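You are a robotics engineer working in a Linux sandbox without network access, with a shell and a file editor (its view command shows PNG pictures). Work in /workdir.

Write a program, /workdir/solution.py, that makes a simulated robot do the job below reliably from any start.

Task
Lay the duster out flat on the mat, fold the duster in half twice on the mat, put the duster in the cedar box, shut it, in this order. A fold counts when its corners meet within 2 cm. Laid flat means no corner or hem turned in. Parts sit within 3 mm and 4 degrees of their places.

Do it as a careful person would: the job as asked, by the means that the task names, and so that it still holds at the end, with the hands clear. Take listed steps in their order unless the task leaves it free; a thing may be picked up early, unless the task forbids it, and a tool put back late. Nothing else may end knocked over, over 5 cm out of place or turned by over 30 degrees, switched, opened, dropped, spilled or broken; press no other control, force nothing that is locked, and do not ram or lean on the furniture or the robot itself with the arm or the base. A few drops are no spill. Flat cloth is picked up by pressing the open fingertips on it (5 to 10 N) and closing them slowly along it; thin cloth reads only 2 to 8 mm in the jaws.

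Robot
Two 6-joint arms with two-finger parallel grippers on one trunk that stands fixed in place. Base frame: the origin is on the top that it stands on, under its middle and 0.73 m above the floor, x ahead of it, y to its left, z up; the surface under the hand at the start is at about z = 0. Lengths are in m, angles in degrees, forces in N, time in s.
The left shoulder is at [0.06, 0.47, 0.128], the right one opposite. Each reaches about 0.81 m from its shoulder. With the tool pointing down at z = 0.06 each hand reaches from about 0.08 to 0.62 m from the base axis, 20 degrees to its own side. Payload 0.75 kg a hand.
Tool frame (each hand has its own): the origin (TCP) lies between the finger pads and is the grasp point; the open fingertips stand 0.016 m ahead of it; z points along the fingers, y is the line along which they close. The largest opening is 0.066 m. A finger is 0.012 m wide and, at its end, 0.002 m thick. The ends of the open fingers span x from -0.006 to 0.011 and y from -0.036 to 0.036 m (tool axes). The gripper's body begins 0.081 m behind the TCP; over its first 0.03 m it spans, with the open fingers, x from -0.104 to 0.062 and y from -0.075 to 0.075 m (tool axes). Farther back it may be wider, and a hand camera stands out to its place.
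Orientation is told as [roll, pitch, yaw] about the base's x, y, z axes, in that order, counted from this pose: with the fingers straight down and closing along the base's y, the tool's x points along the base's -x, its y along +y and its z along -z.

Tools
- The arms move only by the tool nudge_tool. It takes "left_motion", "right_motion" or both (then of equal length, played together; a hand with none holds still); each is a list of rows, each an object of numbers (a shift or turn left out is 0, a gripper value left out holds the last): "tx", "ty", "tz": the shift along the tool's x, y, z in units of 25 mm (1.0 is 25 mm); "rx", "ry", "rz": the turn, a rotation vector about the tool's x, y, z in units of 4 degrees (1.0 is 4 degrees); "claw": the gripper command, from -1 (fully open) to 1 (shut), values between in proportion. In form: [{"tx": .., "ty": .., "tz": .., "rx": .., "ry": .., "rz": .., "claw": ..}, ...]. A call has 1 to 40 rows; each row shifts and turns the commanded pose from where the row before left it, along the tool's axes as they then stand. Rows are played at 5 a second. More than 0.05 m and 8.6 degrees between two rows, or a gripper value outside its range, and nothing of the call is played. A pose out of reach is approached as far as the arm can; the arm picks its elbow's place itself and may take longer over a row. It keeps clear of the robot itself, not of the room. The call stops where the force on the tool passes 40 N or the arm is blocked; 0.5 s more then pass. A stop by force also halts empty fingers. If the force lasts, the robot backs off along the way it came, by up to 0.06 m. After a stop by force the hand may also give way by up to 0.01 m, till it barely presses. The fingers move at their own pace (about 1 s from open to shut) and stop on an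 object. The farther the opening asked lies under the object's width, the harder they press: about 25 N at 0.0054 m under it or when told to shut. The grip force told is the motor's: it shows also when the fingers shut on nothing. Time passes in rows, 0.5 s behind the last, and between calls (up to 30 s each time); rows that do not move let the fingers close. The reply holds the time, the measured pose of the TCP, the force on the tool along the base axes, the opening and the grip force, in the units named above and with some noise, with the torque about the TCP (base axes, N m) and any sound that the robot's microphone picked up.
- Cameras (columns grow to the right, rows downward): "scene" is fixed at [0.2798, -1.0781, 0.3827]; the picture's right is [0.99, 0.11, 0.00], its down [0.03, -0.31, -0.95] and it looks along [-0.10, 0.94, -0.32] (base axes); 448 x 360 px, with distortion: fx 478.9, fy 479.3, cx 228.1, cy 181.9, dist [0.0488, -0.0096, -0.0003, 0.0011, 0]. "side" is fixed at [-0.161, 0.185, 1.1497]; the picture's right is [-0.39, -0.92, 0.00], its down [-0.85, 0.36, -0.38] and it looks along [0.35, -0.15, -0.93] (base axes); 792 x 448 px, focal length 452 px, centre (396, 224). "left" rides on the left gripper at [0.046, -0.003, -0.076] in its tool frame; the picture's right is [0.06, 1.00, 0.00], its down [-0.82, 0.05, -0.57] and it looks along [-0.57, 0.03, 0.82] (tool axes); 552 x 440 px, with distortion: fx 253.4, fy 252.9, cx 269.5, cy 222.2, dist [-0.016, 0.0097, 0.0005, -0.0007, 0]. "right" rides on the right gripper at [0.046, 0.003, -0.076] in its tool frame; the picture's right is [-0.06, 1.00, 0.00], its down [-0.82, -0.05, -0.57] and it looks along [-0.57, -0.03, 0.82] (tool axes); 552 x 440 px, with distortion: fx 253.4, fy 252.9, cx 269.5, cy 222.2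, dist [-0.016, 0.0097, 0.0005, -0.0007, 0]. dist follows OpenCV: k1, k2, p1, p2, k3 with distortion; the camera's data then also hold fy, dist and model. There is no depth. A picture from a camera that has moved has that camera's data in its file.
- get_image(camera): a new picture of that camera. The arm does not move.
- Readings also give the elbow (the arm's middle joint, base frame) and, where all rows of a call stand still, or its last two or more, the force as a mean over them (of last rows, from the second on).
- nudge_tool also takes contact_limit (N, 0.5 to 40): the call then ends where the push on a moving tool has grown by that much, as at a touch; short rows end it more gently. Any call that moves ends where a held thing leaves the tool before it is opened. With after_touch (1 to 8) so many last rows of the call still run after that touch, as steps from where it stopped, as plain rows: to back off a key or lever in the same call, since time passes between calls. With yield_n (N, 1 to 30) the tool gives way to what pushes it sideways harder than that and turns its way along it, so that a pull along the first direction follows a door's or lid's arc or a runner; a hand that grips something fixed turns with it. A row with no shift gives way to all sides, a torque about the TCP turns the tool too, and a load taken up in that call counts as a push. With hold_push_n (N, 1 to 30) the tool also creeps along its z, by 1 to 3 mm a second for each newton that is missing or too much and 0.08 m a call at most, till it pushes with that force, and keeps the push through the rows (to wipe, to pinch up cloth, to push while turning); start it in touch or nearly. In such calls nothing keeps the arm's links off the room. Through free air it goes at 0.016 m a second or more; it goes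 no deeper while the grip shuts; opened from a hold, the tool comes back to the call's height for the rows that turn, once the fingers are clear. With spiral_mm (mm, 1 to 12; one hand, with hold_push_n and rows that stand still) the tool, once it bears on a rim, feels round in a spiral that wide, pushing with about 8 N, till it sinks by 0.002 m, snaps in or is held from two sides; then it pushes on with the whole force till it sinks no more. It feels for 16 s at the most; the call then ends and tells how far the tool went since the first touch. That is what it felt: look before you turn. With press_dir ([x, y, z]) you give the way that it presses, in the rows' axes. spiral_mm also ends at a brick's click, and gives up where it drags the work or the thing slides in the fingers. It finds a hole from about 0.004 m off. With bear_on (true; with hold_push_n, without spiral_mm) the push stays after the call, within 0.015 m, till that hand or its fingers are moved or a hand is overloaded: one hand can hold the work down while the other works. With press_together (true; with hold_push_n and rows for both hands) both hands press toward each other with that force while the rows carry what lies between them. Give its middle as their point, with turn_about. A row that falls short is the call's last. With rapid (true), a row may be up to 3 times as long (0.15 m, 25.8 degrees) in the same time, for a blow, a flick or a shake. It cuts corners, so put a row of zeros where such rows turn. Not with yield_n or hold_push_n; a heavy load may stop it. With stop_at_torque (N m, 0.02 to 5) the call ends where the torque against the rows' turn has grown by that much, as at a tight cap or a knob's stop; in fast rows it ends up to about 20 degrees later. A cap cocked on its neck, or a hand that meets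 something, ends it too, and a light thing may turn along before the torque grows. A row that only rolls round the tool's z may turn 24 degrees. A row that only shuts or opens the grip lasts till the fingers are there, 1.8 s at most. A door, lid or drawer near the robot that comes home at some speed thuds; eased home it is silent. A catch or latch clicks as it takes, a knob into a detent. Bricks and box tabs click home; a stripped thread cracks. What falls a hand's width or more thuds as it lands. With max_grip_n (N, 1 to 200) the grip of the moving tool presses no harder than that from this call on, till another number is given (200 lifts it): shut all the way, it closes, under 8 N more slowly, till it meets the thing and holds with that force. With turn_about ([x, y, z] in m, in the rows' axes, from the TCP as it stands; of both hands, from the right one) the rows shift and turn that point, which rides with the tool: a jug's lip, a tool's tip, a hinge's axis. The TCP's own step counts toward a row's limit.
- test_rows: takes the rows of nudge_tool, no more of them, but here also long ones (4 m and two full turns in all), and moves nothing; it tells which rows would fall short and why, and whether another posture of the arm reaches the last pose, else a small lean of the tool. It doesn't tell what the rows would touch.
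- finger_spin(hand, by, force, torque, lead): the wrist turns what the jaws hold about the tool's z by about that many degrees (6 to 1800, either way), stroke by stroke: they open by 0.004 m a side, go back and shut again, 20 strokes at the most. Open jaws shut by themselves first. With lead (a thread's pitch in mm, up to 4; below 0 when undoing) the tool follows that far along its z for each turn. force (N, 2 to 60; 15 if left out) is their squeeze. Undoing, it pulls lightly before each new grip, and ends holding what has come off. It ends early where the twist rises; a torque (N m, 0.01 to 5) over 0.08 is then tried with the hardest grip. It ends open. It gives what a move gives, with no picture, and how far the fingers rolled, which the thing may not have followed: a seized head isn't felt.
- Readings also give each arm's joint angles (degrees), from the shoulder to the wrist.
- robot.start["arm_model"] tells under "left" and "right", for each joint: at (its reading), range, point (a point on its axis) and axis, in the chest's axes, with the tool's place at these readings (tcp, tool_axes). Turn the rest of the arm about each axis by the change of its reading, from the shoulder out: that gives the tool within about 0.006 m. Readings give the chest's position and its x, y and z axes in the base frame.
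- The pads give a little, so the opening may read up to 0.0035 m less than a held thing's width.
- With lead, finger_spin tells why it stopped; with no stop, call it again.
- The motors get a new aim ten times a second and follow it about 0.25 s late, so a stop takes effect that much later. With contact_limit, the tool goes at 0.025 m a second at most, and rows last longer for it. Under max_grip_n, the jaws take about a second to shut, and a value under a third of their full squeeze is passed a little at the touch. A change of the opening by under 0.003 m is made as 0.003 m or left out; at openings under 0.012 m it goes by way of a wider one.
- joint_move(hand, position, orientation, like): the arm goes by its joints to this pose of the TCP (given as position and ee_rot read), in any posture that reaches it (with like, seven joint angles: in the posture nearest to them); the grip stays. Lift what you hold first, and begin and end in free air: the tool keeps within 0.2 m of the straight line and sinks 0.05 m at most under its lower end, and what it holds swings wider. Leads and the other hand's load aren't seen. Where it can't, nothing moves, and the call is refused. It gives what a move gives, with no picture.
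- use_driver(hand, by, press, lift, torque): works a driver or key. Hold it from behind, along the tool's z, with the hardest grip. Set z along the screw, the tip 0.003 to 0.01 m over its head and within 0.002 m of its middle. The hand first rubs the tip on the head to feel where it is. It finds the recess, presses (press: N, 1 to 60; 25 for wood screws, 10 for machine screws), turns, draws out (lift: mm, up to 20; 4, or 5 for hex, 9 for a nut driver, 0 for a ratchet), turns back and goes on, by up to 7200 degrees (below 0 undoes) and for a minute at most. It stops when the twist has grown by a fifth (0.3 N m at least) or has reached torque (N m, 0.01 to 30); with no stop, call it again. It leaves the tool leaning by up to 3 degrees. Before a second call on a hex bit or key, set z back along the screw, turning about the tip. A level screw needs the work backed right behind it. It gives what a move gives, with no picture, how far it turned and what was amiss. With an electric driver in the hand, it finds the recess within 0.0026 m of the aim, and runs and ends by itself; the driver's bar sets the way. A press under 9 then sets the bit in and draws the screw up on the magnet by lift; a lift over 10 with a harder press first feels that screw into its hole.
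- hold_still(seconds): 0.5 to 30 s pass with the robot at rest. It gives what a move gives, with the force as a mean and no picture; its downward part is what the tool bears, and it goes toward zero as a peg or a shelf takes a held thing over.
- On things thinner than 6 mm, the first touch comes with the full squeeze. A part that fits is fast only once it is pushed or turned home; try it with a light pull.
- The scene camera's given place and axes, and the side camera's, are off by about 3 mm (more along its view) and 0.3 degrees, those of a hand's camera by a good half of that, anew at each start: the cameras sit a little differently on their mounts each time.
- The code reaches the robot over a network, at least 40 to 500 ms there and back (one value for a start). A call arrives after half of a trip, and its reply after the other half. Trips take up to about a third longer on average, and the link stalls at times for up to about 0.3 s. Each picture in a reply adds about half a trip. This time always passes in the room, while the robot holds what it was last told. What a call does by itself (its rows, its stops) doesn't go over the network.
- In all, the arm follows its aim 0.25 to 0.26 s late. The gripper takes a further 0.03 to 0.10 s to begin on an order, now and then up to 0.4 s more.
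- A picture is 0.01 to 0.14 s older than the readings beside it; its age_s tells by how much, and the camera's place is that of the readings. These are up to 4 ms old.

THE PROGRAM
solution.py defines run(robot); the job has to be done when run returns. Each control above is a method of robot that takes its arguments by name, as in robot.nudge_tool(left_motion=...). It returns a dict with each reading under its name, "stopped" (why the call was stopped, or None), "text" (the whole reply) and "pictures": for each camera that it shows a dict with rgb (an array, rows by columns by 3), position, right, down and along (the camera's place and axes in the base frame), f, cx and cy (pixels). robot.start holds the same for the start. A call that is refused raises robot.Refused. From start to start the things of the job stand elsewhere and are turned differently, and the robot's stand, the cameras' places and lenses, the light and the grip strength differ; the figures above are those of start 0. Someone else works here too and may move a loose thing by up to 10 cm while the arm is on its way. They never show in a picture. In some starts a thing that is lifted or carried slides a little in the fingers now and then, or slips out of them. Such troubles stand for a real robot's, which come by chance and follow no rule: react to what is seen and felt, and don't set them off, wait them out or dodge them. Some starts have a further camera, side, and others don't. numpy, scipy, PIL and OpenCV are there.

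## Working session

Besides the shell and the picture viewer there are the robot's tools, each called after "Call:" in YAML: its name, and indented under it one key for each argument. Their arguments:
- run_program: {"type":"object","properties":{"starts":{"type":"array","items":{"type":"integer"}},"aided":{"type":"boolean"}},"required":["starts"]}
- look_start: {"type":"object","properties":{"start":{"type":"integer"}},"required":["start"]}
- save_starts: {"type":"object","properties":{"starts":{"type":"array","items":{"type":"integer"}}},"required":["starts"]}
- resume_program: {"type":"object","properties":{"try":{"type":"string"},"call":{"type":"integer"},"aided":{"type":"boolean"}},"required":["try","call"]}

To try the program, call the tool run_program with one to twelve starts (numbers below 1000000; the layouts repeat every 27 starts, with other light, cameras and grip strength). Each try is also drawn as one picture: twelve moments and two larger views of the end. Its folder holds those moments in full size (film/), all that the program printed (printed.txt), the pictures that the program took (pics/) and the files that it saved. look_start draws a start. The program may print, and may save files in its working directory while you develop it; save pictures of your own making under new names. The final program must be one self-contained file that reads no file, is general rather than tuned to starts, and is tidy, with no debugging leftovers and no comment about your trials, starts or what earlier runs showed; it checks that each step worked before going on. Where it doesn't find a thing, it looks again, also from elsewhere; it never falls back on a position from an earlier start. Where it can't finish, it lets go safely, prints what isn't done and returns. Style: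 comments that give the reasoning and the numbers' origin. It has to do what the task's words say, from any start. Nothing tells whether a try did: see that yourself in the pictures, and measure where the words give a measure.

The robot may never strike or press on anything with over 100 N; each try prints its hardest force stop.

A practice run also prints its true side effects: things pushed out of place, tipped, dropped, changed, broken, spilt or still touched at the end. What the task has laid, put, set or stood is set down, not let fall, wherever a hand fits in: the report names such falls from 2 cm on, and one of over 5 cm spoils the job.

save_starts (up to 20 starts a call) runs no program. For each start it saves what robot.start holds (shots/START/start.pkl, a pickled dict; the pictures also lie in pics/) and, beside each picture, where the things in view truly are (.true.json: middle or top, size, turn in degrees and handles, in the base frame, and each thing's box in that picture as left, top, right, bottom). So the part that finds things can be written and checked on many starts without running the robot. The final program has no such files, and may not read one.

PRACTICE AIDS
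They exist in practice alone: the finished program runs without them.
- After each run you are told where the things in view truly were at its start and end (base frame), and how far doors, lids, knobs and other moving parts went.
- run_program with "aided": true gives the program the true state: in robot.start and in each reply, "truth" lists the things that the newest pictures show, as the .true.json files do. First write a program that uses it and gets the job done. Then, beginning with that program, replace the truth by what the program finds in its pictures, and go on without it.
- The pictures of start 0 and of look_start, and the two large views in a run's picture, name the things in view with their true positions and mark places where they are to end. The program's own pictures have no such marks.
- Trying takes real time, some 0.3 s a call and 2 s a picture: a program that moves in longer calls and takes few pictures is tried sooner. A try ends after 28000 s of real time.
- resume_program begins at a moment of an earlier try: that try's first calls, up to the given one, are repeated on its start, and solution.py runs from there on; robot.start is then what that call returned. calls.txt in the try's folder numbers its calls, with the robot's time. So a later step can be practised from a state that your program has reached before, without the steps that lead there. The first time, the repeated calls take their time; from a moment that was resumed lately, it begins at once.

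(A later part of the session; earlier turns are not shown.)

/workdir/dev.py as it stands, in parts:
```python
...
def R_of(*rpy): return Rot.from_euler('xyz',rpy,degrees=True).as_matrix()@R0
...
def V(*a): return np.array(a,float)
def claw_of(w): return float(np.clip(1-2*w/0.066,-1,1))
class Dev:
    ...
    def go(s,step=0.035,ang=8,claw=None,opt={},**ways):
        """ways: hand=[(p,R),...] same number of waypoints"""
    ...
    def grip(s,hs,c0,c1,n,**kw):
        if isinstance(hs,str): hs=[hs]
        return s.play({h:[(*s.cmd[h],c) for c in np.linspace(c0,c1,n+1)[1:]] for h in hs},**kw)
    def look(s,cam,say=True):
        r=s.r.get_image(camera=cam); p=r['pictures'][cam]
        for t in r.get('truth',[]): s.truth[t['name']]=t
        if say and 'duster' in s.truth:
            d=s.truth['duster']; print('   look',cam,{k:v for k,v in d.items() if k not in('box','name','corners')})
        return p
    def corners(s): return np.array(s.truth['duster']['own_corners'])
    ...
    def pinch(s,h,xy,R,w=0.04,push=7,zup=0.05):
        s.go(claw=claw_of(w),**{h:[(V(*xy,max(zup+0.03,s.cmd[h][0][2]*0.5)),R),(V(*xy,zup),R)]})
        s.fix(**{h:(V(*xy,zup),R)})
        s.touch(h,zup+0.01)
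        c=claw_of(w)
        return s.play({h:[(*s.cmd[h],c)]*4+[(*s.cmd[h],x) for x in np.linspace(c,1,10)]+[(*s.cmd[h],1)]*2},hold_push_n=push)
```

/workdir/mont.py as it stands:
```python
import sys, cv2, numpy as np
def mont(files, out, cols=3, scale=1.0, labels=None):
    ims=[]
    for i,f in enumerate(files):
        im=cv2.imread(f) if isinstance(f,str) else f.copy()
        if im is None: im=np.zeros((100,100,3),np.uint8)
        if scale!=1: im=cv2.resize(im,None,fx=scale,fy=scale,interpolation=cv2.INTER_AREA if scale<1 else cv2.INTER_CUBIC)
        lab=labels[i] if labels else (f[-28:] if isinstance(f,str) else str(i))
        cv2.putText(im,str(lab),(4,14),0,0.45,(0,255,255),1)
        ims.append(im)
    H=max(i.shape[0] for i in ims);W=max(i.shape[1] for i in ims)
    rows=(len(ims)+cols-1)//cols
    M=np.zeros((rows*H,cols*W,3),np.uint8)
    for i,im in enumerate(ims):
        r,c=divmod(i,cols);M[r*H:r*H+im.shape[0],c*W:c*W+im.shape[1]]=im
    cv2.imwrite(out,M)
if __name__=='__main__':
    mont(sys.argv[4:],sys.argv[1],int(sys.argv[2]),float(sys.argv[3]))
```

```bash
cd /workdir; cat > show.sh <<'E'
#!/bin/bash
# show.sh RUNDIR [cols] [scale] [filter]
d=$1; python3 mont.py tmp/a.png ${2:-4} ${3:-0.85} $(ls $d/pics/*.png | grep -v '/000_' | grep -E "${4:-.}")
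E
chmod +x show.sh; head -12 runs/004_start0/printed.txt; ./show.sh runs/004_start0
```

```text
t1.9 right cmd [ 0.2926 -0.3705  0.12  ] -> [0.2911, -0.3692, 0.1235] [0.2, -0.3, 0.0] F [0.0, 0.5, 4.8] w 0.066 0.1   
   look right {'centre': [0.336, -0.489, 0.015], 'top_z': 0.054, 'own_corners': [[0.339, -0.611, 0.025], [0.289, -0.561, 0.018], [0.284, -0.347, 0.003], [0.419, -0.525, 0.023]], 'lies_open': 0.36}
t3.4 right cmd [ 0.2926 -0.3705  0.05  ] -> [0.2939, -0.3688, 0.0537] [0.2, -0.5, -0.1] F [0.9, 0.7, 4.3] w 0.04 0.1   
t4.5 right cmd [ 0.2913 -0.3722  0.0463] -> [0.293, -0.37, 0.0488] [0.0, 0.0, -0.1] F [0.5, 0.6, 5.0] w 0.04 0.1   
t7.0 right cmd [ 0.2913 -0.3722 -0.0137] -> [0.2931, -0.3701, 0.0176] [0.0, 0.0, -0.1] F [0.8, 0.7, -1.4] w 0.0398 0.0 stopped in row 9 (right hand): the force on the tool changed by as much as was asked; the commanded pose now lies on the row's line, as far along as t {'contact_limit': 5} 
t16.9 right cmd [ 0.2931 -0.3701  0.0176] -> [0.2949, -0.3709, 0.0174] [0.1, -0.3, -0.1] F [-1.68, -1.66, 10.43] w 0.0026 7.9  {'hold_push_n': 7} 
   look right {'centre': [0.336, -0.483, 0.014], 'top_z': 0.054, 'own_corners': [[0.333, -0.609, 0.027], [0.283, -0.56, 0.004], [0.282, -0.37, 0.0], [0.414, -0.526, 0.025]], 'lies_open': 0.37}
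t18.4 right cmd [ 0.2926 -0.3705  0.06  ] -> [0.2874, -0.3724, 0.0521] [-0.5, 1.4, -0.1] F [0.8, -0.9, -6.8] w 0.0026 7.7   
   look right {'centre': [0.335, -0.482, 0.016], 'top_z': 0.054, 'own_corners': [[0.336, -0.61, 0.027], [0.283, -0.559, 0.004], [0.273, -0.371, 0.036], [0.42, -0.52, 0.02]], 'lies_open': 0.38}
   look scene {'centre': [0.335, -0.482, 0.016], 'top_z': 0.054, 'own_corners': [[0.336, -0.61, 0.027], [0.283, -0.559, 0.004], [0.273, -0.371, 0.036], [0.42, -0.52, 0.02]], 'lies_open': 0.38}
t21.3 right cmd [ 0.2926 -0.3705  0.25  ] -> [0.2914, -0.3698, 0.2408] [-0.4, 1.3, 0.0] F [1.7, 0.6, -5.3] w 0.0026 8.3   
   look scene {'centre': [0.295, -0.401, 0.067], 'top_z': 0.236, 'own_corners': [[0.296, -0.528, 0.005], [0.204, -0.361, 0.008], [0.277, -0.369, 0.225], [0.39, -0.336, 0.001]], 'lies_open': 0.27}
```

View /workdir/tmp/a.png

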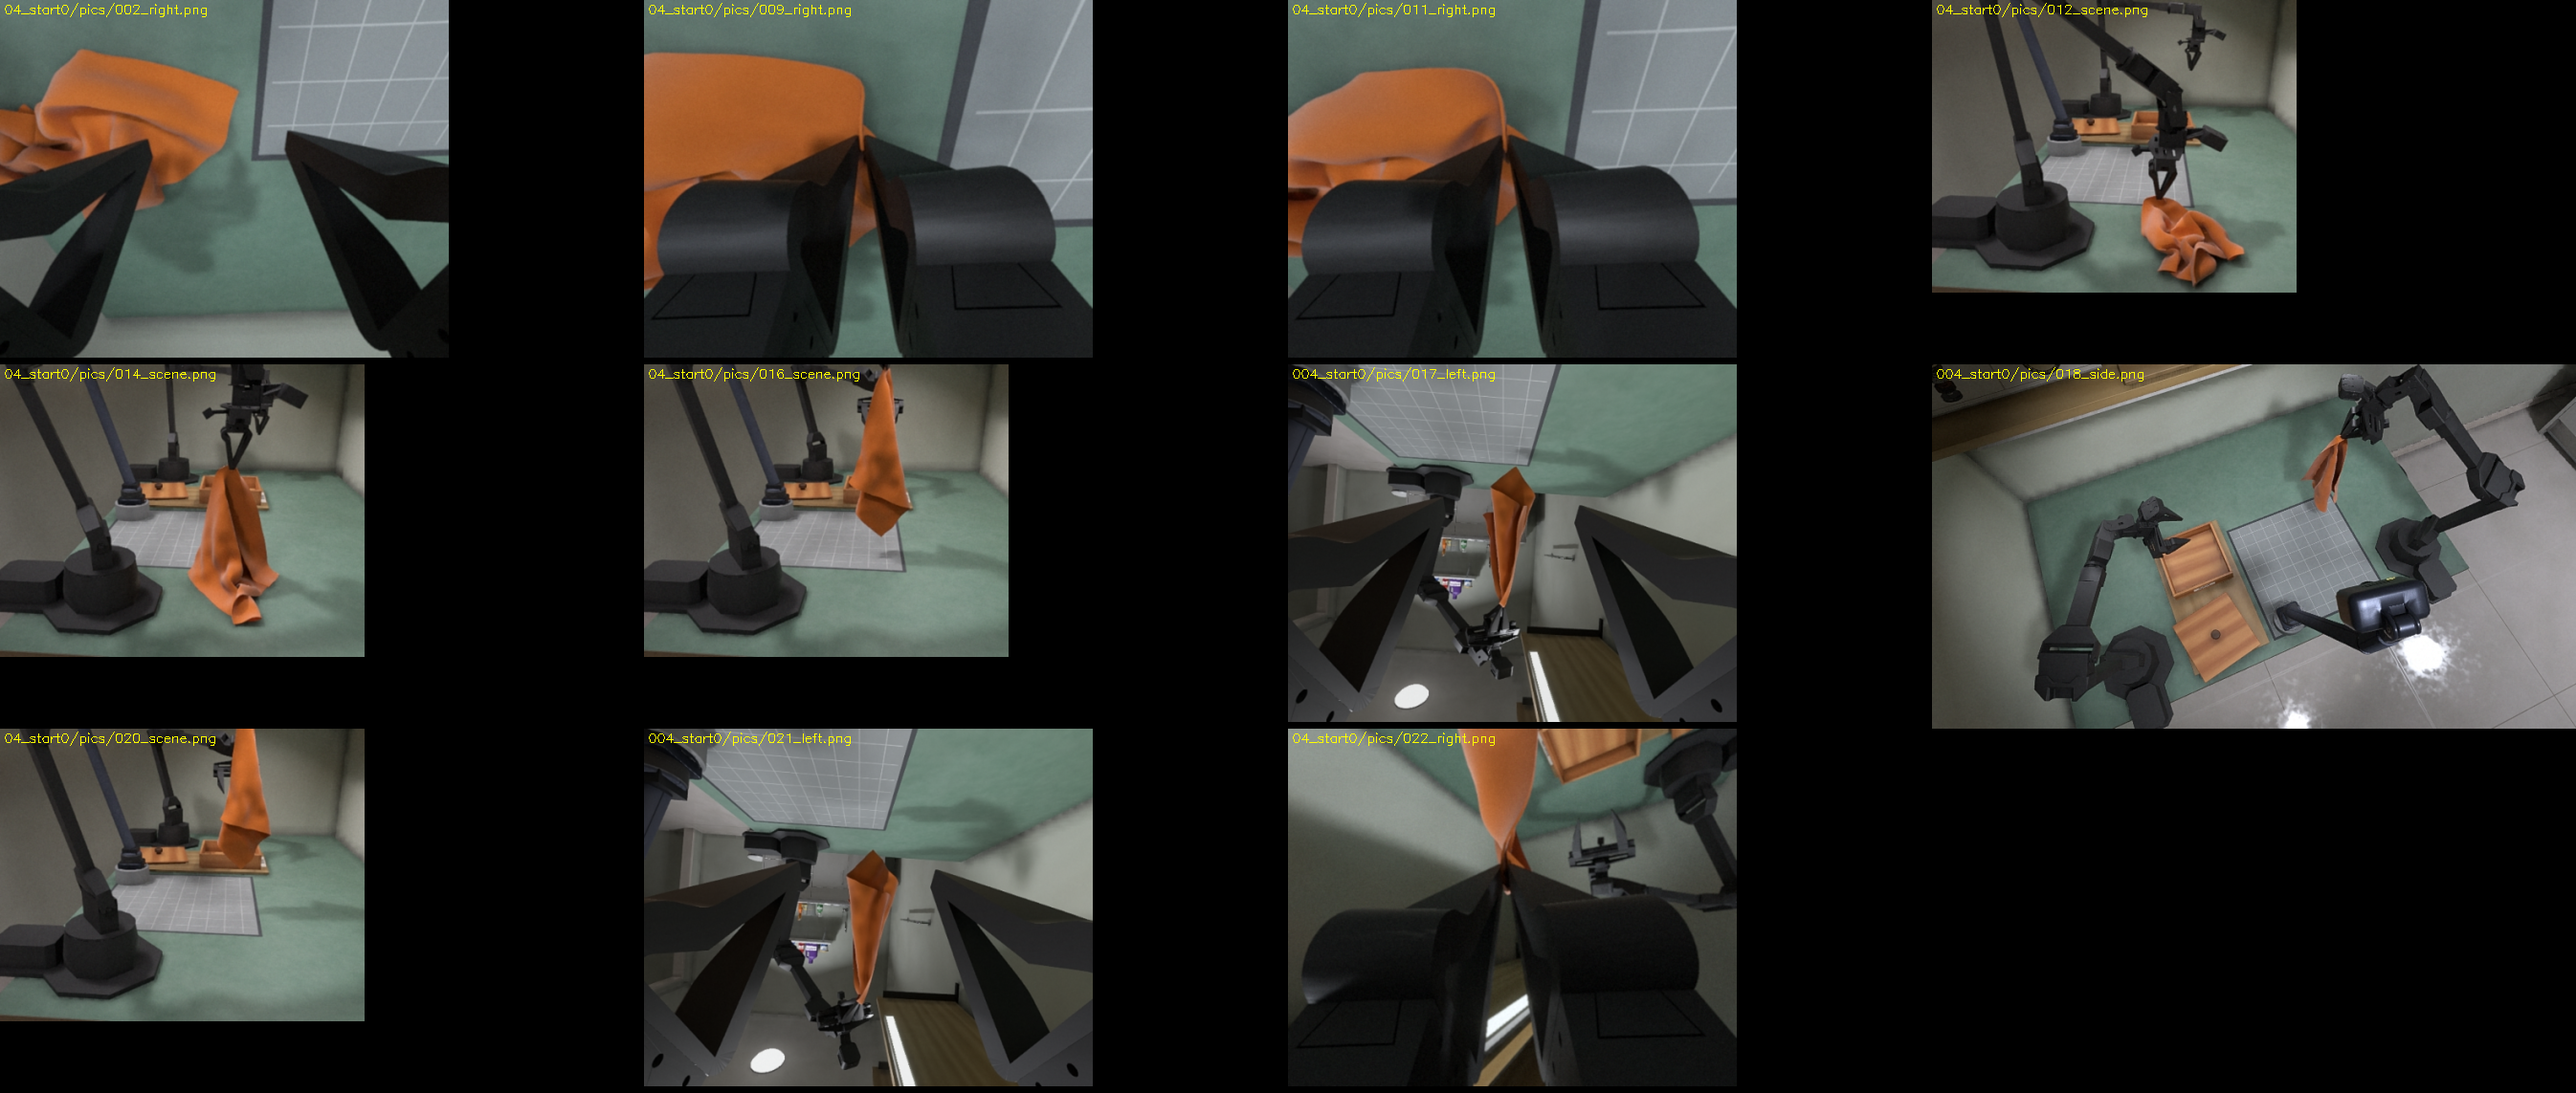

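```bash
cd /workdir; cat > solution.py <<'E'
import sys; sys.path.insert(0,'/workdir')
from dev import *
def run(robot):
    d=Dev(robot); k=int(os.getcwd().split('start')[-1])
    C=d.corners(); c=C[2]; mid=np.array(d.truth['duster']['centre'])
    u=(mid-c)[:2]; u/=np.linalg.norm(u)
    xy=c[:2]+0.022*u
    R=R_of(0,0,np.degrees(np.arctan2(-u[1],-u[0]))-90)
    d.go(right=(V(*xy,0.12),R))
    d.pinch('right',xy,R,w=0.04); d.look('right')
    R1=R_of(0,0,0)
    v=k%3
    d.go(right=(V(*xy,0.05),R),step=0.015)
    if v==0: d.go(right=[(V(0.25,-0.25,0.06),R1),(V(0.25,0.03,0.05),R1)],step=0.025)
    if v==1: d.go(right=[(V(*xy,0.25),R1),(V(0.25,-0.15,0.2),R1),(V(0.25,-0.05,0.06),R1),(V(0.25,0.03,0.04),R1)],step=0.025)
    if v==2: d.go(right=[(V(*xy,0.38),R1),(V(0.25,-0.42,0.38),R1),(V(0.25,-0.12,0.07),R1),(V(0.25,0.03,0.04),R1)],step=0.025)
    d.go(right=(V(0.25,0.03,0.022),R1),step=0.01)
    d.grip('right',1,claw_of(0.04),5)
    d.go(right=[(V(0.25,0.03,0.1),R1),(V(0.33,-0.17,0.27),R_of(0,25,0))],claw=-1)
    d.look('right')
E
```

```text
(no output)
```

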